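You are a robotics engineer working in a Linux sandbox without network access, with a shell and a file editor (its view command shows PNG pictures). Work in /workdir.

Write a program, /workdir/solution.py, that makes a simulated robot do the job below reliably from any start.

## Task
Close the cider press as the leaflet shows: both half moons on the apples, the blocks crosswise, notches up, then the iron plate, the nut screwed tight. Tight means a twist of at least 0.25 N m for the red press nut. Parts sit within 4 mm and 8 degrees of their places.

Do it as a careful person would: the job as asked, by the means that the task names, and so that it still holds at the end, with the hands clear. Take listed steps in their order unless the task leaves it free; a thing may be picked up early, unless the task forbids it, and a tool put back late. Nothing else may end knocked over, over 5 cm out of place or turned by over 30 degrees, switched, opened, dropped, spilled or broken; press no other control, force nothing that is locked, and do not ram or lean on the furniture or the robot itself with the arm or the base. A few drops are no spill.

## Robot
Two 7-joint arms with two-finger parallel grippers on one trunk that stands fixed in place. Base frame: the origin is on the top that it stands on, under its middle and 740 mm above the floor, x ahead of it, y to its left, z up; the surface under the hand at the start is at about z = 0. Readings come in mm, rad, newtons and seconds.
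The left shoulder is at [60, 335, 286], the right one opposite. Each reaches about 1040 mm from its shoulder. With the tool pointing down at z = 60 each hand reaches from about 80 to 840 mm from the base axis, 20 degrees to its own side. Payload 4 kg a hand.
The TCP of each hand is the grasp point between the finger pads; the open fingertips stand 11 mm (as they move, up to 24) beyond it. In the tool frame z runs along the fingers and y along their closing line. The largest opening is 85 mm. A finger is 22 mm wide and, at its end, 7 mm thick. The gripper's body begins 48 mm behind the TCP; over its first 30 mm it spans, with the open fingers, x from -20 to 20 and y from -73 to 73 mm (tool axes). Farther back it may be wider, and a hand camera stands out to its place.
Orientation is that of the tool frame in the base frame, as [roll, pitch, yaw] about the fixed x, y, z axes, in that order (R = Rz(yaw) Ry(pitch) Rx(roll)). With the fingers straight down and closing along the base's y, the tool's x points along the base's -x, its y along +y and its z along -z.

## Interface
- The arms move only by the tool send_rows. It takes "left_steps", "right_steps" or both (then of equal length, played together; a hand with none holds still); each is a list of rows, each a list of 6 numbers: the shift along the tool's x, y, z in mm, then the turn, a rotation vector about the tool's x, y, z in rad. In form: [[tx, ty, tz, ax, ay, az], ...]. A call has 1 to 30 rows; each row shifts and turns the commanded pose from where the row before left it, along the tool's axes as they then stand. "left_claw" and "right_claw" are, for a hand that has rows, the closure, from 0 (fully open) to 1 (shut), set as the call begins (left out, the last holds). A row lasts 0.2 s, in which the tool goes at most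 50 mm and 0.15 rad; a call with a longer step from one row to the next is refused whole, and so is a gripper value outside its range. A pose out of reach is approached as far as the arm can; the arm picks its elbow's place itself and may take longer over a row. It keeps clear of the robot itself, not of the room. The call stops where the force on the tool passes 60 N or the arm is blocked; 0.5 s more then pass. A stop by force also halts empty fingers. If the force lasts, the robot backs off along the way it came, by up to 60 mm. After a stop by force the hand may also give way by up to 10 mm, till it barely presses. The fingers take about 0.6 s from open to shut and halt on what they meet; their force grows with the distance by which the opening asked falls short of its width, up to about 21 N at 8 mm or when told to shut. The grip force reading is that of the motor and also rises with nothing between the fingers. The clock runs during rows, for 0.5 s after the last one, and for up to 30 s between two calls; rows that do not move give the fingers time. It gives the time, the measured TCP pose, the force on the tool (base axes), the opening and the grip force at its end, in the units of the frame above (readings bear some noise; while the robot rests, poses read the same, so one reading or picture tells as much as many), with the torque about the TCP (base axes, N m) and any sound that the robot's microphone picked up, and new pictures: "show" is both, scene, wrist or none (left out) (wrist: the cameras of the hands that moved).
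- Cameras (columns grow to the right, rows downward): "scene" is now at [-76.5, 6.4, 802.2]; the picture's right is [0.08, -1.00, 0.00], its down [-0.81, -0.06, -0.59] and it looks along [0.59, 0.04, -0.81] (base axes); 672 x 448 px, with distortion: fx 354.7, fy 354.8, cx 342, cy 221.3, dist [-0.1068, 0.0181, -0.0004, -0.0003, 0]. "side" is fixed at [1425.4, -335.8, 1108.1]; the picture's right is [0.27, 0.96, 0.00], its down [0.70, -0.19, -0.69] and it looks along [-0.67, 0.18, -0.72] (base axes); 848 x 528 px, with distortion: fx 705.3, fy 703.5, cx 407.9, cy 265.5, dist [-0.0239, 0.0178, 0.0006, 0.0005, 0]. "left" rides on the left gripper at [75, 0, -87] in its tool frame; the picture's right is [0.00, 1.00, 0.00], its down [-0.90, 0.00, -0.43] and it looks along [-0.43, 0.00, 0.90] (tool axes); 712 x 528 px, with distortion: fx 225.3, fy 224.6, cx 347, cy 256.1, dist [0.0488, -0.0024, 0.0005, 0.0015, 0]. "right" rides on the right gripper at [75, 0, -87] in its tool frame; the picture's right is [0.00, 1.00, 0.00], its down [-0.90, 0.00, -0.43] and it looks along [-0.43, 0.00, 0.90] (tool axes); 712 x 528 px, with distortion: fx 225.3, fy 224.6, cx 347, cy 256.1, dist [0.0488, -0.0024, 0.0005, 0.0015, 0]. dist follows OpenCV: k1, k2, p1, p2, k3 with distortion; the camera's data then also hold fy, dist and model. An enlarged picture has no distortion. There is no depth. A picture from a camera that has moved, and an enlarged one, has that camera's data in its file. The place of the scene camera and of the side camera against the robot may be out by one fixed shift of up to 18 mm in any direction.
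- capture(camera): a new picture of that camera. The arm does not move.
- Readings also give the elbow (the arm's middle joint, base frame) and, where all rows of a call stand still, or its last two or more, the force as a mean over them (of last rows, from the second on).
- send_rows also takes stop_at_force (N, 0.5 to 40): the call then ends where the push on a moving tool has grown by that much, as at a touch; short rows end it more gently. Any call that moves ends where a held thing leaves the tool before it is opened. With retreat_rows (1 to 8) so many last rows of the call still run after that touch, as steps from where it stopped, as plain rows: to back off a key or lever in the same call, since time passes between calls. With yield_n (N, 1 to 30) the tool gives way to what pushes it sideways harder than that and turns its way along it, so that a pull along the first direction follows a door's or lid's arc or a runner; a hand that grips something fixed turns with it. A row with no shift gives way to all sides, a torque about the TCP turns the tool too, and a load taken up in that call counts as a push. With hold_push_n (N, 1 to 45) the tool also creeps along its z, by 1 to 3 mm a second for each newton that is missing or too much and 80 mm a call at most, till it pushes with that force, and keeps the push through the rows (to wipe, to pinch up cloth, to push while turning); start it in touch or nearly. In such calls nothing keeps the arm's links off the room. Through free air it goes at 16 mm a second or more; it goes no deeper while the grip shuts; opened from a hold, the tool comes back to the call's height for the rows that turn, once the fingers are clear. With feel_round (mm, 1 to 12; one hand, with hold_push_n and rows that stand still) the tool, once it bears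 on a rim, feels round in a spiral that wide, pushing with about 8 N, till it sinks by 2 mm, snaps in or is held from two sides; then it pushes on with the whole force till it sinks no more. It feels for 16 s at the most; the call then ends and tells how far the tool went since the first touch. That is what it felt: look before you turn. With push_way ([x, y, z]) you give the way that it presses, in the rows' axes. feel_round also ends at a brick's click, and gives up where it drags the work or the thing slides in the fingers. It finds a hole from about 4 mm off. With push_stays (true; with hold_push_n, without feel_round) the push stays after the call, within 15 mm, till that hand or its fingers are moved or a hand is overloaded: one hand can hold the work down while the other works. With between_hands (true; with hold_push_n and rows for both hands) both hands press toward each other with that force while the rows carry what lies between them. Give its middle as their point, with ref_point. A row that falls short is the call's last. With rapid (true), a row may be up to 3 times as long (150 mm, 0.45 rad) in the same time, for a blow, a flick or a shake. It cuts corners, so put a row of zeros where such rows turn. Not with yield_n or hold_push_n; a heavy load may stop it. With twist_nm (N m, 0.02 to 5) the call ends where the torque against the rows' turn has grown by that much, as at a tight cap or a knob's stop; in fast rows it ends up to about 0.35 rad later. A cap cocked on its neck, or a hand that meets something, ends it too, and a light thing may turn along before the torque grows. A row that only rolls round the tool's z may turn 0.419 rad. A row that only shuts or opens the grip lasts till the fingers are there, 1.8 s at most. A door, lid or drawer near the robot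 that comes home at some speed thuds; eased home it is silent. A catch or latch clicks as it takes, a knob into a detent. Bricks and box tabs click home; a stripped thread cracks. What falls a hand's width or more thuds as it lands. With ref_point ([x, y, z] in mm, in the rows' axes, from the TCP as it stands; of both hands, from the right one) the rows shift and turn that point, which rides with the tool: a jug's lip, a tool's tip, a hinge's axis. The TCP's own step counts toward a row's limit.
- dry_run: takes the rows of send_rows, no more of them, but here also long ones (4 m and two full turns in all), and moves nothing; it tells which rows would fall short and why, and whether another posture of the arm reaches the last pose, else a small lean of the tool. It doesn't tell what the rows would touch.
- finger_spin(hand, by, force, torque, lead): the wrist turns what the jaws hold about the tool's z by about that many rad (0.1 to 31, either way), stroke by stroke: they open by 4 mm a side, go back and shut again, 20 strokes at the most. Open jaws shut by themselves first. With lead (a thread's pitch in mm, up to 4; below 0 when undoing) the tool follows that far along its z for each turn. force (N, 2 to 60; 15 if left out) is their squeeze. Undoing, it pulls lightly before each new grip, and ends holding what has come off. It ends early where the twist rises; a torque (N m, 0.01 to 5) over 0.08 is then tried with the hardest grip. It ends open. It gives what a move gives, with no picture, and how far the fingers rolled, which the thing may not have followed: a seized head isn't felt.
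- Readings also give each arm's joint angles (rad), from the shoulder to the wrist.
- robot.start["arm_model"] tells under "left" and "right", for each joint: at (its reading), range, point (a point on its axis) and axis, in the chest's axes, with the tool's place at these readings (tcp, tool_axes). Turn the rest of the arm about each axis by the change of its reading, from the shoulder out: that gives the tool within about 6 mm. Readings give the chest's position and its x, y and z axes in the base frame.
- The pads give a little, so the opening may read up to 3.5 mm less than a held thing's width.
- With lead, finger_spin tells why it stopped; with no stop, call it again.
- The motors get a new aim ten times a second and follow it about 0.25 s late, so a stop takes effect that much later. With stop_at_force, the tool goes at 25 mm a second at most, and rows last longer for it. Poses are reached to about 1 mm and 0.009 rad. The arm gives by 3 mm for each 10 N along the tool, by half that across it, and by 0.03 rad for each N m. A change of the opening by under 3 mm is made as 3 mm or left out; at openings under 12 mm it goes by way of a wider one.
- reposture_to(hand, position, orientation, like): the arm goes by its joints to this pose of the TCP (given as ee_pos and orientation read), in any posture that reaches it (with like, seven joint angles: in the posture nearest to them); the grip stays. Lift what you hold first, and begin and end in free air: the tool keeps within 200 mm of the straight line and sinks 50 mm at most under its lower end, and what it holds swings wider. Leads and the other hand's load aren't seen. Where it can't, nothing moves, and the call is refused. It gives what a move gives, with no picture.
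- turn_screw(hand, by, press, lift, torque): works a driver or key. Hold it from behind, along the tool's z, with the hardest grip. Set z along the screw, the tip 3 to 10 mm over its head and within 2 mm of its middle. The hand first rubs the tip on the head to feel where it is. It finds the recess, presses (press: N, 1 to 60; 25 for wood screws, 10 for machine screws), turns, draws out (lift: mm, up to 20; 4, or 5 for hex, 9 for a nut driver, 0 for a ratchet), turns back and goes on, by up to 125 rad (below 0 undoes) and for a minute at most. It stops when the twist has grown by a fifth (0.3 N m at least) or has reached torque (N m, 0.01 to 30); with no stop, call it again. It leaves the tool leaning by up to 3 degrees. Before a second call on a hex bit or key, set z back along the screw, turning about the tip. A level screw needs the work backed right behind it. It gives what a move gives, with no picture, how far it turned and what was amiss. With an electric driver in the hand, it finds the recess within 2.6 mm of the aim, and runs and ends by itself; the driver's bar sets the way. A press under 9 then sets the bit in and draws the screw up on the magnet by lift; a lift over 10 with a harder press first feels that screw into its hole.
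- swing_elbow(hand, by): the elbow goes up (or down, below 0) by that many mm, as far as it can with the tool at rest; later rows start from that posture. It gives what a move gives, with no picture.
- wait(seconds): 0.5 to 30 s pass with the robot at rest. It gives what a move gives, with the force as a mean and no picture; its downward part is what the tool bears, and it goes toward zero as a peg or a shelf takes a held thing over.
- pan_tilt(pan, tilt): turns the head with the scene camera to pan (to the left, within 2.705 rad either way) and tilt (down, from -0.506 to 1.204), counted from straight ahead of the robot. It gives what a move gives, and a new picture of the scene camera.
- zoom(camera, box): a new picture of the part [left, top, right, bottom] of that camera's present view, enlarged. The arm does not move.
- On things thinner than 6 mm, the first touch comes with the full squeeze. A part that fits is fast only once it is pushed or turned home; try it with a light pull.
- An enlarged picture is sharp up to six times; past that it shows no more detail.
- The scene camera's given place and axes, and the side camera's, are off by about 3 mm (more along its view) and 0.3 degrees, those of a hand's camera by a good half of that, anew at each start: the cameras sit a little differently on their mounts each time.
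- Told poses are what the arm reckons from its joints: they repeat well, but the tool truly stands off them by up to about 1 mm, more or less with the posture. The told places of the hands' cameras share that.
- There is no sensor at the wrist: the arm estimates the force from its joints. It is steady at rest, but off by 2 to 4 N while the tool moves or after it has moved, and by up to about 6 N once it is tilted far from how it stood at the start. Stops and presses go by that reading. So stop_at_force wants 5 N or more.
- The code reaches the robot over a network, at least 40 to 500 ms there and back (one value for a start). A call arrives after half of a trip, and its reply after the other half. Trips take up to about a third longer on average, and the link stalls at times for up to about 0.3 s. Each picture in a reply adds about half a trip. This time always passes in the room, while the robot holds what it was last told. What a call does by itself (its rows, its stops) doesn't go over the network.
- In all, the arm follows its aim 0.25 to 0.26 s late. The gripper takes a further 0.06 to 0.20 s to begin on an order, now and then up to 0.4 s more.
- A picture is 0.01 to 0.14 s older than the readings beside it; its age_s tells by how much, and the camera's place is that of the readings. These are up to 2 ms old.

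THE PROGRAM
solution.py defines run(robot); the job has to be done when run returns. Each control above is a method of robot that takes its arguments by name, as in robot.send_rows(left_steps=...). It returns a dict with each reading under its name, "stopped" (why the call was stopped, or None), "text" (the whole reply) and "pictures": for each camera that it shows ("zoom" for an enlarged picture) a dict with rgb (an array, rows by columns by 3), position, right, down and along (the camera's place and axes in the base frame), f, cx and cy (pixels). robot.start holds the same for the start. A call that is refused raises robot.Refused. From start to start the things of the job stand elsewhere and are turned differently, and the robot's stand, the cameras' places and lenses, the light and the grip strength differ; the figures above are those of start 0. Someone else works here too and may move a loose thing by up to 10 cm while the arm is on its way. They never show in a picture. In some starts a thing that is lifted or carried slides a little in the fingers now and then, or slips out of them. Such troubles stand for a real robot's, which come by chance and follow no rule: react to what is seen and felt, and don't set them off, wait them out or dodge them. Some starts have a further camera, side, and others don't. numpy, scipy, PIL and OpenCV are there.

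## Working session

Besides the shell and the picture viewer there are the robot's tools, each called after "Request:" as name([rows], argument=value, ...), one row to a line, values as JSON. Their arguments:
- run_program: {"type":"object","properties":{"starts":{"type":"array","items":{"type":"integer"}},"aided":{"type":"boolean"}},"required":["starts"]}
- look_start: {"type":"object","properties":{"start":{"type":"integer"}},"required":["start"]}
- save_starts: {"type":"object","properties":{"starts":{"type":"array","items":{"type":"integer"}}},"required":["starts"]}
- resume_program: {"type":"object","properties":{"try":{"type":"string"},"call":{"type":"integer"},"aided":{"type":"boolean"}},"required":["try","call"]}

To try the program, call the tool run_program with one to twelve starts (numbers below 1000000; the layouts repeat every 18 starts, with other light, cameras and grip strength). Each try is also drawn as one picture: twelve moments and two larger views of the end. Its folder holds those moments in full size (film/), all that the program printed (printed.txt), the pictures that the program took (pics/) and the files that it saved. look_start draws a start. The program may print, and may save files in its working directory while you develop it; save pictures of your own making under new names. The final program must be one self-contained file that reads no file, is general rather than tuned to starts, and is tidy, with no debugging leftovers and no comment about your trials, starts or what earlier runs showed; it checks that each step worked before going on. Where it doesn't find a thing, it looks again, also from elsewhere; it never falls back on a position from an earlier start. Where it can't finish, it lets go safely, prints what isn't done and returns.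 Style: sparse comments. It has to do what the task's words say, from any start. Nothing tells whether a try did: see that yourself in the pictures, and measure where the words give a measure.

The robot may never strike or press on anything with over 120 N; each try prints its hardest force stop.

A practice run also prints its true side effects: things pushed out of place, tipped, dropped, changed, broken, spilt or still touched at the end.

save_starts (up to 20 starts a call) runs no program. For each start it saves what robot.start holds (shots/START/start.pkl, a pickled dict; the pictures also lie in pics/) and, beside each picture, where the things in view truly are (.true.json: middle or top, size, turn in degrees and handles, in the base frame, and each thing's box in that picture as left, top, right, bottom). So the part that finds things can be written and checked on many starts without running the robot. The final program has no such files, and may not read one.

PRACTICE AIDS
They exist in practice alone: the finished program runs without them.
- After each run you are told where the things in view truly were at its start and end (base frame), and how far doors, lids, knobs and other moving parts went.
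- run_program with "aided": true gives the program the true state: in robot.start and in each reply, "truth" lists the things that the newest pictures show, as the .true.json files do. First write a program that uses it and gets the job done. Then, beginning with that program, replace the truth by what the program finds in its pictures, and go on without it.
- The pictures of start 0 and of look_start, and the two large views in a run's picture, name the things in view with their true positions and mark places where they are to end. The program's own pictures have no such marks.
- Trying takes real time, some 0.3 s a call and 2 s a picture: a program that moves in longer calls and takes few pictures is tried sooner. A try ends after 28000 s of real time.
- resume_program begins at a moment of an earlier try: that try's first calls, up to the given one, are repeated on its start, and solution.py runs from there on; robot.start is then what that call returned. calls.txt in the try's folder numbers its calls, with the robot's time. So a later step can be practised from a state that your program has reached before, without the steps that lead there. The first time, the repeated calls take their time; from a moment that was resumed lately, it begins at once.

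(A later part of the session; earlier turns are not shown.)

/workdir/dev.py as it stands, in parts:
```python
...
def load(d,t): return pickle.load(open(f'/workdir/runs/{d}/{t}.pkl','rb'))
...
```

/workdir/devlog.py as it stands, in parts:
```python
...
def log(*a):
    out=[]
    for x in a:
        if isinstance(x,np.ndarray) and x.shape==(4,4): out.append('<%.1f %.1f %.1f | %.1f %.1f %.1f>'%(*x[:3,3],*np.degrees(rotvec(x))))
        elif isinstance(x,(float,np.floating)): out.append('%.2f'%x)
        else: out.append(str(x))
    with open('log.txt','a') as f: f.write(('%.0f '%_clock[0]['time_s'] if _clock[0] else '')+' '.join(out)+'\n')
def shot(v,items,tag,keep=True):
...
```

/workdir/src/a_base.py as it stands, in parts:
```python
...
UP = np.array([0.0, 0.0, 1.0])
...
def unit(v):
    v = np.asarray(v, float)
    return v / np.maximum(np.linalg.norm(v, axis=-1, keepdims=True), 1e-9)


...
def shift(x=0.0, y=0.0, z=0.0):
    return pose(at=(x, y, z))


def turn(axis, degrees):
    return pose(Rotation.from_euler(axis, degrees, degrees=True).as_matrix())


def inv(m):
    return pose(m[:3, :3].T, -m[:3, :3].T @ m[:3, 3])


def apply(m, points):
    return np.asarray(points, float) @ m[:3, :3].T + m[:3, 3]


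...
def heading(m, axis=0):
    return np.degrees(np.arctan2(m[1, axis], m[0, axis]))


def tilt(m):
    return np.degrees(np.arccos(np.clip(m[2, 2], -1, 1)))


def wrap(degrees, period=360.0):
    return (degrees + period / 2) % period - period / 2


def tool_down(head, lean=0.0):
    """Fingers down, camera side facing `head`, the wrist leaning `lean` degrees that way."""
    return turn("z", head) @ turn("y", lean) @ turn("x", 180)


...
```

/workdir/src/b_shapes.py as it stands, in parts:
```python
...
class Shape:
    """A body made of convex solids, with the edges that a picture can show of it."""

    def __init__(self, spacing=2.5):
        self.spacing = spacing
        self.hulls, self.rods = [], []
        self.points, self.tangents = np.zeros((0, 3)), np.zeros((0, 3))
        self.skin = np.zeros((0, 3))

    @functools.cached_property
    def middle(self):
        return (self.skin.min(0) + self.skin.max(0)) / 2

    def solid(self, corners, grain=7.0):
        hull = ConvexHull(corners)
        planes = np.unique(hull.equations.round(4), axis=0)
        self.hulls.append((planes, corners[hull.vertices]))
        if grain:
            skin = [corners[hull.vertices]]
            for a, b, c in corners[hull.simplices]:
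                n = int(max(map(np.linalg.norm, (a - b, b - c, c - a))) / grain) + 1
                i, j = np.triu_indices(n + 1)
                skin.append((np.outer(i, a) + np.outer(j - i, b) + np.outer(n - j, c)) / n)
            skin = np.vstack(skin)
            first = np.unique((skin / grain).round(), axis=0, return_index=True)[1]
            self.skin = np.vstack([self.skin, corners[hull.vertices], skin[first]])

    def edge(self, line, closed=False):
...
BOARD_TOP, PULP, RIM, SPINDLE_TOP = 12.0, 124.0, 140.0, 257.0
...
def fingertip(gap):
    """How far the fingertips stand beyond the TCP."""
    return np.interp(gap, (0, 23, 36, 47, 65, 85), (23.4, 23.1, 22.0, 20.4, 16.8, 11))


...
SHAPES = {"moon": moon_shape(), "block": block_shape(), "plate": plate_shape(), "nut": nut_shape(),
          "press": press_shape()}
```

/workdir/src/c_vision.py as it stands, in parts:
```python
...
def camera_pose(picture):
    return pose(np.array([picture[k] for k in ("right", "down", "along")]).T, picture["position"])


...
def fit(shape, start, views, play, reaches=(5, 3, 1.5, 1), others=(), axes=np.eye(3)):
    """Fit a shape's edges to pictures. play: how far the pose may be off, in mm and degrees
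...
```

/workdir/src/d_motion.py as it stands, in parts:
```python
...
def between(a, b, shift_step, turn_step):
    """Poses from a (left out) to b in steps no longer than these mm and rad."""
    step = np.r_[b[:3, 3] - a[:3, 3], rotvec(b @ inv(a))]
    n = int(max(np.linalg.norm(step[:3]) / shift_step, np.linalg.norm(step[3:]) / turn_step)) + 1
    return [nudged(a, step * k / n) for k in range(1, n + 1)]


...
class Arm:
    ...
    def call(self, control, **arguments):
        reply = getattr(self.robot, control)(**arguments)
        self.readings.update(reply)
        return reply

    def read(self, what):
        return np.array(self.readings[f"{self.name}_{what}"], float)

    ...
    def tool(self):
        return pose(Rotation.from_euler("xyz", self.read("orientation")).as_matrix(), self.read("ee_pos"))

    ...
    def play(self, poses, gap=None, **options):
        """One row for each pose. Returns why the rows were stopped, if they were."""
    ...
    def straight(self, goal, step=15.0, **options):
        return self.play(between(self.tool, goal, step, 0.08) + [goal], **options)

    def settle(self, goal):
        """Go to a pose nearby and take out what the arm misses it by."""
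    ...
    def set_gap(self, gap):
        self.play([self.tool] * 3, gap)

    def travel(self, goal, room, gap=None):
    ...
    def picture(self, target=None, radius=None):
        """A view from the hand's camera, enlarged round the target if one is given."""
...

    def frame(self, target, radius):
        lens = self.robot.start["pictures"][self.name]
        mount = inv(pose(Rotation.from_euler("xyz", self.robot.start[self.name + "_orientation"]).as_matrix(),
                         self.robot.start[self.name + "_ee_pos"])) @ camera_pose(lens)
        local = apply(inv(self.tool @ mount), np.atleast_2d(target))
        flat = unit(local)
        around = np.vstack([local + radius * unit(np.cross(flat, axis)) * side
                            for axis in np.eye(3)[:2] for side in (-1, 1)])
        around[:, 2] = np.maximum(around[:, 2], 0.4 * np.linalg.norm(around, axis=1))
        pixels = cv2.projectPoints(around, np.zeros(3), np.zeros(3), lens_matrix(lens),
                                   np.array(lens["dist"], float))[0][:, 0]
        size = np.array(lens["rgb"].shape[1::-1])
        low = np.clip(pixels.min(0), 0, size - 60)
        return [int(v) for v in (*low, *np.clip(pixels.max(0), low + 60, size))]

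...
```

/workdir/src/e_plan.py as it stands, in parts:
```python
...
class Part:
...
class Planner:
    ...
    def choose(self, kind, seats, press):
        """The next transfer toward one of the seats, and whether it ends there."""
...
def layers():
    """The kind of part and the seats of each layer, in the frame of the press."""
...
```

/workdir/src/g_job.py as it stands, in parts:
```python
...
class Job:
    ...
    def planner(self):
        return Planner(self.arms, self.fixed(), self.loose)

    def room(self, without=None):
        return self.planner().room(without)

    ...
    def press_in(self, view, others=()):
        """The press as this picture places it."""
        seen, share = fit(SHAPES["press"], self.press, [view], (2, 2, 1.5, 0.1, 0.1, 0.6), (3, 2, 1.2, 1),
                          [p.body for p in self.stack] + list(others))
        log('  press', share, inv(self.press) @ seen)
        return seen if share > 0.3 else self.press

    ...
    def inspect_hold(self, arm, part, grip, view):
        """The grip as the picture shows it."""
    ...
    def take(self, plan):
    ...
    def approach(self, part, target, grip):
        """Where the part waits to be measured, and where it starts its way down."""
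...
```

```bash
cd /workdir && cat > exp1.py <<'E'
def run(robot):
    job=Job(robot); rd=_clock[0]=job.arms[0].readings
    P=job.press=shift(475,220)@turn('z',90)
    for kind,seats in layers()[:5]:
        job.stack+=[Part(kind,P@s) for s in seats]
    nut=Part('nut',shift(459,531,12)@turn('z',40)); job.loose=[nut]
    plan,direct=job.planner().choose('nut',[P@shift(z=SPINDLE_TOP-5)],P)
    grip=job.take(plan); arm=plan.arm; target=plan.target
    waiting,high=job.approach(nut,target,grip)
    arm.travel(waiting@grip.tool,job.room(nut))
    view=arm.picture([apply(arm.tool@arm.load[1],nut.shape.middle),apply(P,RIM*UP)],85)
    grip=job.inspect_hold(arm,nut,grip,view)
    error=job.press_in(view,[nut.body])@inv(P)
    shot(view,[nut.body,(SHAPES['press'],error@P)],'hover')
    arm.settle(error@high@grip.tool)
    def state(tag,r=None):
        w=inv(error@P)@arm.tool@inv(grip.tool)
        log(tag,w[:3,3],'yaw',heading(w),'tilt',tilt(w),'F',arm.read('contact_force'),'T',arm.read('wrist_torque'),'q',arm.joints,arm.gap,r)
    state('above')
    r=arm.straight(shift(z=-15)@error@target@grip.tool,3,stop_at_force=7); state('touch',r)
    arm.call('wait',seconds=1); state('wait')
    for k in range(4):
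        r=arm.call('send_rows',**{arm.name+'_steps':[[0,0,0,0,0,np.pi/16]]*4},hold_push_n=6,twist_nm=0.5); state('turn',r['stopped'])
        if k==0: log(r['text'])
    v=arm.picture(apply(P,(0,0,240)),70); shot(v,[],'turned')
    log([t for t in rd['truth'] if 'nut' in t['name']])
    for n in range(22):
        arm.set_gap(50); T=arm.tool
        arm.straight(shift(z=28)@T)
        arm.play(between(arm.tool,shift(z=28)@T@turn('z',-90),10,0.14)+between(shift(z=28)@T@turn('z',-90),shift(z=28)@T@turn('z',-180),10,0.14))
        v=arm.picture(apply(P,(0,0,240)),70)
        if n%4==0: shot(v,[],'free')
        log([(t['centre'],t['yaw'],t['tilt']) for t in rd['truth'] if 'nut' in t['name'] or 'iron' in t['name']])
        arm.settle(T@turn('z',-180)); arm.set_gap(0)
        r=arm.call('send_rows',**{arm.name+'_steps':[[0,0,0,0,0,np.pi/20]]*20},hold_push_n=6,twist_nm=0.5); state('turn%d'%n,r['stopped'])
        if r['stopped']: log(r['text']); break
    arm.call('wait',seconds=1); state('wait')
    arm.set_gap(50); arm.straight(shift(z=60)@arm.tool)
    v=arm.picture(apply(P,(0,0,200)),90); shot(v,[],'end')
E
./mk exp1.py
```

```text
(no output)
```

Request:
resume_program(try="009_start9", call=183, aided=true)

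```text
start 9: the program crashed; ended at 378 s after 2 calls; force stops 0; side effects: none; picture: runs/011_start9/film.png
truly, at the start (base frame, mm): cider press middle [484.0, 220.0, 135.0], turned 90.0 degrees; half moon plate middle [644.0, 325.0, 28.0], turned 90.0 degrees; half moon plate middle [647.0, 498.0, 28.0], turned -86.0 degrees; oak block middle [657.0, 103.0, 24.0], turned -116.0 degrees; oak block middle [480.0, 7.0, 24.0], turned 86.0 degrees; oak block middle [560.0, 65.0, 24.0], turned 90.0 degrees; oak block middle [670.0, -69.0, 24.0], turned 90.0 degrees; oak block middle [670.0, 20.0, 24.0], turned 174.0 degrees; oak block middle [557.0, -86.0, 24.0], turned 70.0 degrees; iron pressure plate middle [487.0, 389.0, 25.0], turned 89.0 degrees; red press nut middle [459.0, 531.0, 24.0], turned 40.0 degrees; leaflet middle [210.0, -54.0, 133.0], turned 89.0 degrees; press board middle [520.0, 220.0, 6.0], turned 90.0 degrees
truly, at the end (base frame, mm): cider press middle [484.0, 220.0, 135.0], turned 90.0 degrees; half moon plate middle [439.0, 219.0, 138.0], turned 90.0 degrees; half moon plate middle [511.0, 220.0, 138.0], turned -90.0 degrees; oak block middle [474.0, 245.0, 148.0], turned 0.0 degrees; oak block middle [501.0, 220.0, 168.0], turned 91.0 degrees; oak block middle [449.0, 219.0, 168.0], turned -90.0 degrees; oak block middle [475.0, 246.0, 188.0], turned -180.0 degrees; oak block middle [475.0, 194.0, 188.0], turned -180.0 degrees; oak block middle [475.0, 194.0, 148.0], turned -179.0 degrees; iron pressure plate middle [475.0, 219.0, 213.0], turned 90.0 degrees; red press nut middle [459.0, 531.0, 24.0], turned 40.0 degrees; press board middle [520.0, 220.0, 6.0], turned 90.0 degrees
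Traceback (most recent call last):
  File "solution.py", line 1195, in run
    grip=job.take(plan); arm=plan.arm; target=plan.target
  File "solution.py", line 1061, in take
    self.locate(arm, part)
    ~~~~~~~~~~~^^^^^^^^^^^
  File "solution.py", line 1036, in locate
    view = arm.picture(part.middle, 85)
  File "solution.py", line 742, in picture
    picture = self.call("zoom", camera=self.name, box=self.frame(target, radius))["pictures"]["zoom"]
                                                      ~~~~~~~~~~^^^^^^^^^^^^^^^^
  File "solution.py", line 747, in frame
    lens = self.robot.start["pictures"][self.name]
           ~~~~~~~~~~~~~~~~~~~~~~~~~~~~^^^^^^^^^^^
KeyError: 'left'
```

```bash
cd /workdir && cut -c1-420 $(ls -d runs/*|tail -1)/log.txt
```

```text
cut: runs/011_start9/log.txt: No such file or directory
```

```bash
cd /workdir && python3 - <<'E'
s=open('src/d_motion.py').read()
a=s.index("    def frame("); b=s.index("        flat = unit(local)")
s=s[:a]+'''    @functools.cached_property
    def lens(self):
        """The data of the hand's camera, and its pose on the tool."""
        picture = self.call("capture", camera=self.name)["pictures"][self.name]
        return picture, inv(self.tool) @ camera_pose(picture)

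    def frame(self, target, radius):
        """The box of the camera's picture that shows so much round the target points."""
        lens, mount = self.lens
        local = apply(inv(self.tool @ mount), np.atleast_2d(target))
'''+s[b:]
open('src/d_motion.py','w').write(s)
E
./mk exp1.py
```

```text
(no output)
```

Request:
resume_program(try="009_start9", call=183, aided=true)

```text
start 9: the program ran to its end; ended at 643 s after 120 calls; force stops 0; side effects: none; picture: runs/012_start9/film.png
truly, at the start (base frame, mm): cider press middle [484.0, 220.0, 135.0], turned 90.0 degrees; half moon plate middle [644.0, 325.0, 28.0], turned 90.0 degrees; half moon plate middle [647.0, 498.0, 28.0], turned -86.0 degrees; oak block middle [657.0, 103.0, 24.0], turned -116.0 degrees; oak block middle [480.0, 7.0, 24.0], turned 86.0 degrees; oak block middle [560.0, 65.0, 24.0], turned 90.0 degrees; oak block middle [670.0, -69.0, 24.0], turned 90.0 degrees; oak block middle [670.0, 20.0, 24.0], turned 174.0 degrees; oak block middle [557.0, -86.0, 24.0], turned 70.0 degrees; iron pressure plate middle [487.0, 389.0, 25.0], turned 89.0 degrees; red press nut middle [459.0, 531.0, 24.0], turned 40.0 degrees; leaflet middle [210.0, -54.0, 133.0], turned 89.0 degrees; press board middle [520.0, 220.0, 6.0], turned 90.0 degrees
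truly, at the end (base frame, mm): cider press middle [485.0, 220.0, 135.0], turned 90.0 degrees; half moon plate middle [439.0, 219.0, 138.0], turned 90.0 degrees; half moon plate middle [511.0, 220.0, 137.0], turned -90.0 degrees; oak block middle [474.0, 245.0, 148.0], turned 0.0 degrees; oak block middle [501.0, 220.0, 168.0], turned 91.0 degrees; oak block middle [449.0, 219.0, 168.0], turned -90.0 degrees; oak block middle [475.0, 246.0, 188.0], turned -180.0 degrees; oak block middle [476.0, 194.0, 188.0], turned -180.0 degrees; oak block middle [475.0, 194.0, 148.0], turned -179.0 degrees; iron pressure plate middle [476.0, 219.0, 213.0], turned 90.0 degrees; red press nut middle [475.0, 220.0, 238.0], turned 54.0 degrees; press board middle [520.0, 220.0, 6.0], turned 90.0 degrees; leaflet middle [210.0, -54.0, 133.0], turned 89.0 degrees
```

```bash
cd /workdir && cut -c1-420 $(ls -d runs/*|tail -1)/log.txt
```

```text
378   locate 0.71 <-1.1 0.2 -0.5 | 0.7 0.1 0.4>
387   at None <-0.1 -0.5 -0.2 | -0.0 -0.2 -0.0> [0.5 0.4 0.7]
389   shut 36.00 33.7 [0.6 0.4 0.9]
390   hold 0.75 <-0.3 0.6 1.0 | 0.2 -0.2 -0.0> gap 36.00
396   hold 0.71 <0.1 -0.4 -0.3 | -0.5 -0.1 0.0> gap 36.00
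396   press 0.70 <-0.4 0.5 -0.6 | -0.0 -0.0 -0.0>
398 above [  0.3   -0.1  270.79] yaw -0.19 tilt 0.15 F [-2.1  0.4 -1.9] T [ 0.03 -0.3   0.01] q [ 0.48  0.31  0.31  1.53 -0.09  1.33 -1.73] 36.00 None
402 touch [ -0.11  -0.74 237.39] yaw 0.21 tilt 0.16 F [-0.3 -1.7 -2. ] T [ 0.07 -0.15  0.05] q [ 0.48  0.34  0.3   1.6  -0.1   1.23 -1.73] 36.00 None
403 wait [ -0.11  -0.74 237.39] yaw 0.21 tilt 0.16 F [-0.6 -2.3 -2.5] T [ 0.07 -0.15  0.06] q [ 0.48  0.34  0.3   1.6  -0.1   1.23 -1.73] 36.00 None
405 turn [ -0.17  -0.13 237.09] yaw -44.48 tilt 0.15 F [-3.1 -0.2  4.4] T [ 0.06 -0.03  0.09] q [ 0.37  0.33  0.15  1.6  -0.04  1.22 -1.  ] 36.00 None
405 time_s: 405.2
left_ee_pos: [474.7, 219.8, 265.2]
left_orientation: [-3.135, -0.002, 0.794]
left_contact_force: [-3.1, -0.2, 4.4]
left_wrist_torque: [0.06, -0.03, 0.09]
left_finger_gap: 36.0
left_grip_force: 33.3
left_joint angles: [0.37, 0.328, 0.15, 1.6, -0.045, 1.223, -1.005]
left_elbow: [188.9, 285.9, 683.9]
right_ee_pos: [400.2, -559.8, 400.3]
right_orientation: [-3.14, -0.007, 0.0]
right_contact_force: [2.7, -0.5, 1.7]
right_wrist_torque: [0.26, 0.48, -0.06]
right_finger_gap: 85.2
right_grip_force: 0.0
right_joint angles: [-0.218, 0.237, 0.524, 1.312, -0.124, 1.618, 0.721]
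right_elbow: [157.9, -357.9, 693.9]
left joints allow a turn about the tool's z of: [5.061, -2.967]
chest position: [-0.0, 0.1, 285.9]
chest axes: [[1.0, 0.0, 0.0001], [0.0, 1.0, 0.0], [-0.0001, 0.0, 1.0]]
head pan, tilt: [0.234, 0.866]
407 turn [  0.24   0.54 236.9 ] yaw -89.74 tilt 0.78 F [-1.6 -1.2  4.6] T [0.18 0.08 0.1 ] q [ 0.26  0.33 -0.    1.59  0.    1.23 -0.26] 36.00 None
409 turn [  1.02   0.9  236.4 ] yaw -134.78 tilt 0.84 F [-1.8 -0.7  3.7] T [ 0.15 -0.14  0.1 ] q [ 0.15  0.34 -0.15  1.59  0.06  1.22  0.46] 36.00 None
411 turn [  1.45   0.55 236.  ] yaw -179.76 tilt 0.86 F [-2.6 -0.5  4. ] T [ 0.25 -0.25 -0.03] q [ 0.03  0.35 -0.31  1.59  0.12  1.22  1.2 ] 36.00 None
411 [{'name': 'red press nut', 'centre': [475.0, 220.0, 249.0], 'size': [114.0, 36.0, 24.0], 'yaw': -90.0, 'tilt': 0, 'foot_top_z': [237.0, 261.0]}]
420 [([475.0, 220.0, 213.0], 90.0, 0), ([475.0, 220.0, 249.0], -90.0, 0)]
432 turn0 [  0.33   0.49 234.6 ] yaw -179.76 tilt 0.61 F [ 0.2 -2.8  5.3] T [ 0.04 -0.42  0.25] q [-0.01  0.36 -0.38  1.6   0.14  1.22  1.18] 36.00 None
441 [([475.0, 220.0, 213.0], 90.0, 0), ([475.0, 220.0, 248.0], 90.0, 0)]
450 turn1 [  1.39   0.5  233.2 ] yaw -179.59 tilt 0.60 F [-2.6  1.2  6.4] T [ 0.08 -0.1   0.09] q [-0.04  0.36 -0.41  1.6   0.16  1.21  1.16] 36.00 None
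458 [([475.0, 220.0, 213.0], 90.0, 0), ([475.0, 220.0, 247.0], -90.0, 0)]
468 turn2 [  0.49   0.55 231.8 ] yaw -179.58 tilt 0.56 F [-2.1 -1.   7.1] T [ 0.06 -0.1   0.19] q [-0.06  0.37 -0.45  1.6   0.17  1.21  1.14] 36.00 None
477 [([475.0, 220.0, 213.0], 90.0, 0), ([475.0, 220.0, 246.0], 91.0, 0)]
488 turn3 [  1.19   0.43 231.  ] yaw -179.87 tilt 0.35 F [-0.7  1.1  3.4] T [0.09 0.06 0.13] q [-0.08  0.37 -0.47  1.61  0.17  1.21  1.15] 36.00 None
497 [([475.0, 220.0, 213.0], 90.0, 0), ([475.0, 220.0, 245.0], -89.0, 0)]
506 turn4 [  0.99   0.66 230.3 ] yaw 179.73 tilt 0.39 F [-3.5  0.7  6.4] T [-0.02 -0.05  0.11] q [-0.09  0.38 -0.49  1.61  0.18  1.21  1.14] 36.00 None
515 [([475.0, 220.0, 213.0], 90.0, 0), ([475.0, 220.0, 244.0], 91.0, 0)]
526 turn5 [  0.61   0.43 229.  ] yaw 179.90 tilt 0.48 F [-0.1  0.5  7.1] T [0.14 0.04 0.17] q [-0.1   0.38 -0.5   1.61  0.19  1.21  1.13] 36.00 None
535 [([475.0, 219.0, 213.0], 90.0, 0), ([475.0, 220.0, 243.0], -88.0, 0)]
544 turn6 [  1.15   0.66 227.8 ] yaw 179.96 tilt 0.76 F [-1.2  0.2  4.3] T [-0.06 -0.14  0.15] q [-0.1   0.38 -0.51  1.61  0.2   1.21  1.12] 36.00 None
553 [([475.0, 219.0, 213.0], 90.0, 0), ([475.0, 220.0, 242.0], 92.0, 0)]
562 turn7 [  1.11   0.4  224.3 ] yaw 179.90 tilt 0.81 F [-1.6  0.1  5.4] T [ 0.24 -0.02  0.32] q [-0.11  0.39 -0.52  1.62  0.21  1.2   1.11] 36.00 None
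571 [([475.0, 219.0, 213.0], 90.0, 0), ([475.0, 220.0, 241.0], -88.0, 0)]
580 turn8 [  0.85   0.38 223.2 ] yaw 179.84 tilt 0.66 F [-2.1  0.7  7.6] T [0.16 0.24 0.06] q [-0.11  0.39 -0.53  1.62  0.21  1.19  1.11] 36.00 None
589 [([475.0, 219.0, 213.0], 90.0, 0), ([475.0, 220.0, 240.0], 92.0, 0)]
598 turn9 [  1.35   0.41 222.3 ] yaw 179.90 tilt 0.66 F [-1.5  2.5  8. ] T [0.17 0.32 0.27] q [-0.12  0.39 -0.53  1.62  0.22  1.19  1.11] 36.00 None
607 [([475.0, 219.0, 213.0], 90.0, 0), ([475.0, 220.0, 239.0], -87.0, 0)]
619 turn10 [ -0.05   0.38 221.7 ] yaw 179.84 tilt 0.66 F [-1.1 -2.   6. ] T [ 0.17 -0.05  0.18] q [-0.12  0.39 -0.54  1.62  0.22  1.19  1.1 ] 36.00 None
628 [([475.0, 219.0, 213.0], 90.0, 0), ([475.0, 220.0, 238.0], 94.0, 0)]
637 turn11 [ -0.99   1.29 220.19] yaw -51.18 tilt 0.43 F [-1.4 -1.3  1.1] T [ 0.21 -0.28 -0.02] q [ 0.21  0.34 -0.08  1.64  0.04  1.16 -0.98] 34.70 stopped in row 7 (left hand): the torque grew by the amount asked; the commanded pose is now the measured one
637 time_s: 636.6
left_ee_pos: [473.1, 218.8, 248.3]
left_orientation: [-3.135, -0.012, 0.677]
left_contact_force: [-1.4, -1.3, 1.1]
left_wrist_torque: [0.21, -0.28, -0.02]
left_finger_gap: 34.7
left_grip_force: 33.8
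left_joint angles: [0.213, 0.34, -0.079, 1.641, 0.044, 1.162, -0.981]
left_elbow: [197.9, 306.0, 683.0]
right_ee_pos: [400.2, -559.8, 400.3]
right_orientation: [-3.14, -0.007, 0.0]
right_contact_force: [3.0, -0.7, 1.8]
right_wrist_torque: [0.26, 0.49, -0.04]
right_finger_gap: 85.2
right_grip_force: 0.0
right_joint angles: [-0.218, 0.236, 0.52, 1.312, -0.122, 1.618, 0.721]
right_elbow: [157.9, -357.9, 693.9]
left joints allow a turn about the tool's z of: [5.061, -2.269]
chest position: [-0.0, 0.1, 285.9]
chest axes: [[1.0, 0.0, 0.0], [0.0, 1.0, 0.0], [0.0, 0.0, 1.0]]
head pan, tilt: [0.234, 0.866]
stopped in row 7 (left hand): the torque grew by the amount asked; the commanded pose is now the measured one
638 wait [ -0.95   1.29 220.19] yaw -51.01 tilt 0.49 F [-1.1 -1.5  2.5] T [ 0.25 -0.06  0.22] q [ 0.21  0.34 -0.08  1.64  0.04  1.16 -0.98] 34.70 None
```

```bash
cd /workdir && tail -16 runs/012_start9/calls.txt; cat > exp1.py <<'E'
def run(robot):
    job=Job(robot); rd=_clock[0]=job.arms[0].readings
    P=job.press=shift(475,220)@turn('z',90); arm=job.arms[0]
    nut=Part('nut',shift(475,220,226)@turn('z',94))
    def look():
        v=arm.picture(nut.middle,70)
        nut.where,s=fit(nut.shape,nut.where,[v],(2,2,2,1,1,8),(5,3,1.5,1)); return s,v
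    s,v=look(); shot(v,[nut.body],'a'); log(s,nut.where)
    T=shift(*nut.where[:3,3])@shift(z=6+fingertip(36))@tool_down(heading(nut.where)+180*round(wrap(heading(arm.tool)-heading(nut.where))/180))
    arm.settle(T); arm.set_gap(0)
    def st(tag,r):
        s,v=look(); log(tag,'tool %.2f nut %.2f z %.2f'%(heading(arm.tool),heading(nut.where),nut.where[2,3]),'F',arm.read('contact_force'),'T',arm.read('wrist_torque'),arm.gap,r['stopped'],[k for k in r if 'sound' in k or 'hear' in k],r['text'].split('\n')[-1][:60])
    for k in range(45):
        a=np.radians(2)
        nut.where=nut.where@turn('z',-1.5)
        r=arm.call('send_rows',left_steps=[[0,0,0,0,0,a],[0]*6,[0]*6]); st(k,r)
        if arm.read('wrist_torque')[2]>2.5: break
E
./mk exp1.py
```

```text
288 611.3 s send_rows
289 613.6 s send_rows
290 619.0 s send_rows
291 621.4 s send_rows
292 622.8 s send_rows
293 628.3 s send_rows
294 628.6 s zoom
295 630.1 s send_rows
296 631.3 s send_rows
297 632.4 s send_rows
298 634.2 s send_rows
299 636.6 s send_rows
300 638.4 s wait
301 640.0 s send_rows
302 642.0 s send_rows
303 642.3 s zoom
```

Request:
resume_program(try="012_start9", call=294)

```text
start 9: the program ran to its end; ended at 717 s after 96 calls; force stops 0; side effects: cp nut is still touched; picture: runs/013_start9/film.png
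truly, at the start (base frame, mm): cider press middle [484.0, 220.0, 135.0], turned 90.0 degrees; half moon plate middle [644.0, 325.0, 28.0], turned 90.0 degrees; half moon plate middle [647.0, 498.0, 28.0], turned -86.0 degrees; oak block middle [657.0, 103.0, 24.0], turned -116.0 degrees; oak block middle [480.0, 7.0, 24.0], turned 86.0 degrees; oak block middle [560.0, 65.0, 24.0], turned 90.0 degrees; oak block middle [670.0, -69.0, 24.0], turned 90.0 degrees; oak block middle [670.0, 20.0, 24.0], turned 174.0 degrees; oak block middle [557.0, -86.0, 24.0], turned 70.0 degrees; iron pressure plate middle [487.0, 389.0, 25.0], turned 89.0 degrees; red press nut middle [459.0, 531.0, 24.0], turned 40.0 degrees; leaflet middle [210.0, -54.0, 133.0], turned 89.0 degrees; press board middle [520.0, 220.0, 6.0], turned 90.0 degrees
truly, at the end (base frame, mm): cider press middle [485.0, 218.0, 135.0], turned 89.0 degrees; half moon plate middle [439.0, 218.0, 138.0], turned 88.0 degrees; half moon plate middle [511.0, 218.0, 137.0], turned -91.0 degrees; oak block middle [476.0, 243.0, 148.0], turned -1.0 degrees; oak block middle [502.0, 218.0, 168.0], turned 89.0 degrees; oak block middle [450.0, 219.0, 168.0], turned -92.0 degrees; oak block middle [476.0, 244.0, 188.0], turned 178.0 degrees; oak block middle [476.0, 193.0, 188.0], turned 178.0 degrees; oak block middle [475.0, 192.0, 148.0], turned 180.0 degrees; iron pressure plate middle [476.0, 217.0, 213.0], turned 88.0 degrees; red press nut middle [475.0, 218.0, 238.0], turned 50.0 degrees; press board middle [520.0, 220.0, 6.0], turned 90.0 degrees; leaflet middle [210.0, -54.0, 133.0], turned 89.0 degrees
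```

```bash
cd /workdir && cut -c1-220 $(ls -d runs/*|tail -1)/log.txt
```

```text
629 0.72 <474.8 219.9 225.3 | -0.1 0.0 94.0>
636 0 tool 92.02 nut 92.01 z 225.15 F [-0.8 -0.2  0.1] T [ 0.12 -0.36  0.  ] 36.00 None [] head pan, tilt: [0.234, 0.866]
638 1 tool 89.73 nut 90.13 z 225.07 F [-1.2 -0.2  0. ] T [ 0.23 -0.46  0.12] 36.00 None [] head pan, tilt: [0.234, 0.866]
640 2 tool 88.01 nut 90.40 z 225.25 F [-0.1  0.1  0.3] T [0.16 0.08 0.29] 36.00 None [] head pan, tilt: [0.234, 0.866]
642 3 tool 85.71 nut 90.93 z 225.13 F [-0.3  0.   0. ] T [ 0.16 -0.39  0.23] 35.60 None [] head pan, tilt: [0.234, 0.866]
644 4 tool 84.00 nut 90.11 z 225.12 F [-1.   0.1  2.3] T [0.16 0.17 0.17] 35.60 None [] head pan, tilt: [0.234, 0.866]
646 5 tool 81.82 nut 91.33 z 225.19 F [-0.5  0.   2.3] T [0.16 0.25 0.17] 35.60 None [] head pan, tilt: [0.234, 0.866]
647 6 tool 79.87 nut 90.78 z 225.10 F [-0.9 -0.6 -0.1] T [ 0.29 -0.31  0.15] 35.30 None [] head pan, tilt: [0.234, 0.866]
649 7 tool 77.81 nut 91.48 z 225.13 F [-0.3 -0.2  0.8] T [0.13 0.02 0.06] 34.70 None [] head pan, tilt: [0.234, 0.866]
651 8 tool 75.97 nut 89.95 z 225.02 F [-1.  -0.8  1.1] T [ 0.14 -0.21  0.04] 34.70 None [] head pan, tilt: [0.234, 0.866]
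653 9 tool 73.68 nut 88.70 z 224.99 F [-2.3 -0.4  1.5] T [ 0.   -0.35  0.14] 34.70 None [] head pan, tilt: [0.234, 0.866]
655 10 tool 72.08 nut 86.64 z 224.90 F [-0.8 -0.5  0.1] T [ 0.03 -0.39  0.06] 34.70 None [] head pan, tilt: [0.234, 0.866]
657 11 tool 70.02 nut 88.53 z 224.94 F [ 0.4 -1.4  1.4] T [ 0.43 -0.03  0.07] 35.30 None [] head pan, tilt: [0.234, 0.866]
658 12 tool 68.12 nut 86.39 z 224.81 F [ 0.3 -1.1  1.1] T [ 0.24 -0.08  0.09] 35.30 None [] head pan, tilt: [0.234, 0.866]
660 13 tool 65.78 nut 86.81 z 224.95 F [ 0.  -0.7  1.3] T [ 0.08 -0.29 -0.02] 35.60 None [] head pan, tilt: [0.234, 0.866]
662 14 tool 64.00 nut 88.48 z 225.18 F [ 1.3 -0.6  0.9] T [0.19 0.14 0.04] 35.60 None [] head pan, tilt: [0.234, 0.866]
664 15 tool 61.88 nut 88.15 z 224.93 F [ 3.3 -0.9 -1.6] T [ 0.08 -0.28  0.07] 36.00 None [] head pan, tilt: [0.234, 0.866]
666 16 tool 60.05 nut 87.00 z 224.94 F [ 2.8  1.3 -0.4] T [ 0.54 -0.12 -0.01] 36.00 None [] head pan, tilt: [0.234, 0.866]
668 17 tool 58.10 nut 89.82 z 224.69 F [2.  0.9 0.8] T [0.05 0.03 0.22] 36.00 None [] head pan, tilt: [0.234, 0.866]
669 18 tool 56.09 nut 88.05 z 224.80 F [2.6 0.6 0.6] T [ 0.08 -0.21  0.19] 36.00 None [] head pan, tilt: [0.234, 0.866]
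671 19 tool 54.09 nut 87.43 z 224.97 F [2.7 0.7 0.3] T [0.21 0.   0.18] 36.00 None [] head pan, tilt: [0.234, 0.866]
673 20 tool 52.08 nut 85.98 z 224.76 F [ 3.4 -1.2  0.5] T [ 0.02 -0.16  0.12] 36.00 None [] head pan, tilt: [0.234, 0.866]
675 21 tool 50.19 nut 88.57 z 224.84 F [ 5.3 -2.6 -0.4] T [0.22 0.05 0.16] 35.60 None [] head pan, tilt: [0.234, 0.866]
677 22 tool 48.01 nut 87.58 z 224.71 F [ 3.9 -2.1 -0.1] T [0.25 0.   0.05] 35.60 None [] head pan, tilt: [0.234, 0.866]
678 23 tool 46.01 nut 88.03 z 224.74 F [ 2.6 -2.   0.3] T [-0.04 -0.28  0.23] 35.30 None [] head pan, tilt: [0.234, 0.866]
680 24 tool 43.77 nut 86.44 z 224.78 F [ 3.7 -3.   0.1] T [0.26 0.   0.25] 35.30 None [] head pan, tilt: [0.234, 0.866]
682 25 tool 42.11 nut 84.87 z 224.71 F [ 3.5 -2.   1. ] T [ 0.17 -0.02  0.12] 35.30 None [] head pan, tilt: [0.234, 0.866]
684 26 tool 39.71 nut 84.05 z 224.84 F [ 3.  -3.8  0.5] T [ 0.33  0.1  -0.02] 34.70 None [] head pan, tilt: [0.234, 0.866]
686 27 tool 37.82 nut 82.17 z 224.71 F [ 2.9 -2.9 -0.1] T [0.25 0.06 0.08] 34.70 None [] head pan, tilt: [0.234, 0.866]
688 28 tool 35.98 nut 80.39 z 224.80 F [ 3.1 -5.5  0.7] T [ 0.39 -0.3  -0.06] 34.70 None [] head pan, tilt: [0.234, 0.866]
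689 29 tool 34.03 nut 78.38 z 224.64 F [ 2.2 -3.2  0.3] T [-0.21 -0.28  0.02] 34.70 None [] head pan, tilt: [0.234, 0.866]
691 30 tool 31.97 nut 76.38 z 224.61 F [ 3.6 -4.   0.8] T [0.03 0.06 0.12] 34.70 None [] head pan, tilt: [0.234, 0.866]
693 31 tool 29.56 nut 73.91 z 224.55 F [ 3.4 -4.8 -0.1] T [ 0.34 -0.01  0.04] 34.70 None [] head pan, tilt: [0.234, 0.866]
695 32 tool 27.90 nut 72.22 z 224.37 F [ 1.6 -2.8 -0.5] T [-0.1  -0.26  0.25] 34.70 None [] head pan, tilt: [0.234, 0.866]
697 33 tool 26.18 nut 70.72 z 224.53 F [ 1.8 -4.1  1.2] T [ 0.32 -0.26  0.28] 34.70 None [] head pan, tilt: [0.234, 0.866]
699 34 tool 24.12 nut 68.60 z 224.55 F [ 2.4 -4.2  0.8] T [0.56 0.17 0.07] 34.70 None [] head pan, tilt: [0.234, 0.866]
701 35 tool 22.12 nut 66.57 z 224.45 F [ 0.6 -3.5  1. ] T [-0.01 -0.06  0.38] 34.70 None [] head pan, tilt: [0.234, 0.866]
702 36 tool 20.28 nut 64.88 z 224.55 F [ 1.1 -3.8  0.7] T [ 0.25 -0.22  0.39] 34.70 None [] head pan, tilt: [0.234, 0.866]
704 37 tool 18.51 nut 63.11 z 224.54 F [ 1.  -3.1  1.1] T [-0.23 -0.24  0.36] 34.70 None [] head pan, tilt: [0.234, 0.866]
706 38 tool 16.62 nut 61.24 z 224.45 F [ 0.6 -3.5 -0.5] T [-0.24 -0.42  0.26] 34.70 None [] head pan, tilt: [0.234, 0.866]
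708 39 tool 14.21 nut 58.90 z 224.30 F [ 2.9 -4.1  0.7] T [0.   0.   0.35] 34.70 None [] head pan, tilt: [0.234, 0.866]
710 40 tool 12.78 nut 57.38 z 224.33 F [ 2.3 -3.  -0.2] T [-0.22 -0.11  0.42] 34.70 None [] head pan, tilt: [0.234, 0.866]
712 41 tool 10.89 nut 55.52 z 224.27 F [ 2.  -3.5  0.7] T [-0.06 -0.13  0.63] 34.70 None [] head pan, tilt: [0.234, 0.866]
713 42 tool 8.59 nut 53.35 z 224.35 F [ 2.7 -4.2  0.3] T [ 0.04 -0.07  0.56] 34.70 None [] head pan, tilt: [0.234, 0.866]
715 43 tool 6.99 nut 51.88 z 224.48 F [ 1.4 -4.8  0.4] T [ 0.2  -0.18  0.75] 34.70 None [] head pan, tilt: [0.234, 0.866]
717 44 tool 4.93 nut 50.04 z 224.28 F [ 0.1 -4.9  0.3] T [-0.03 -0.23  0.7 ] 34.70 None [] head pan, tilt: [0.234, 0.866]
```

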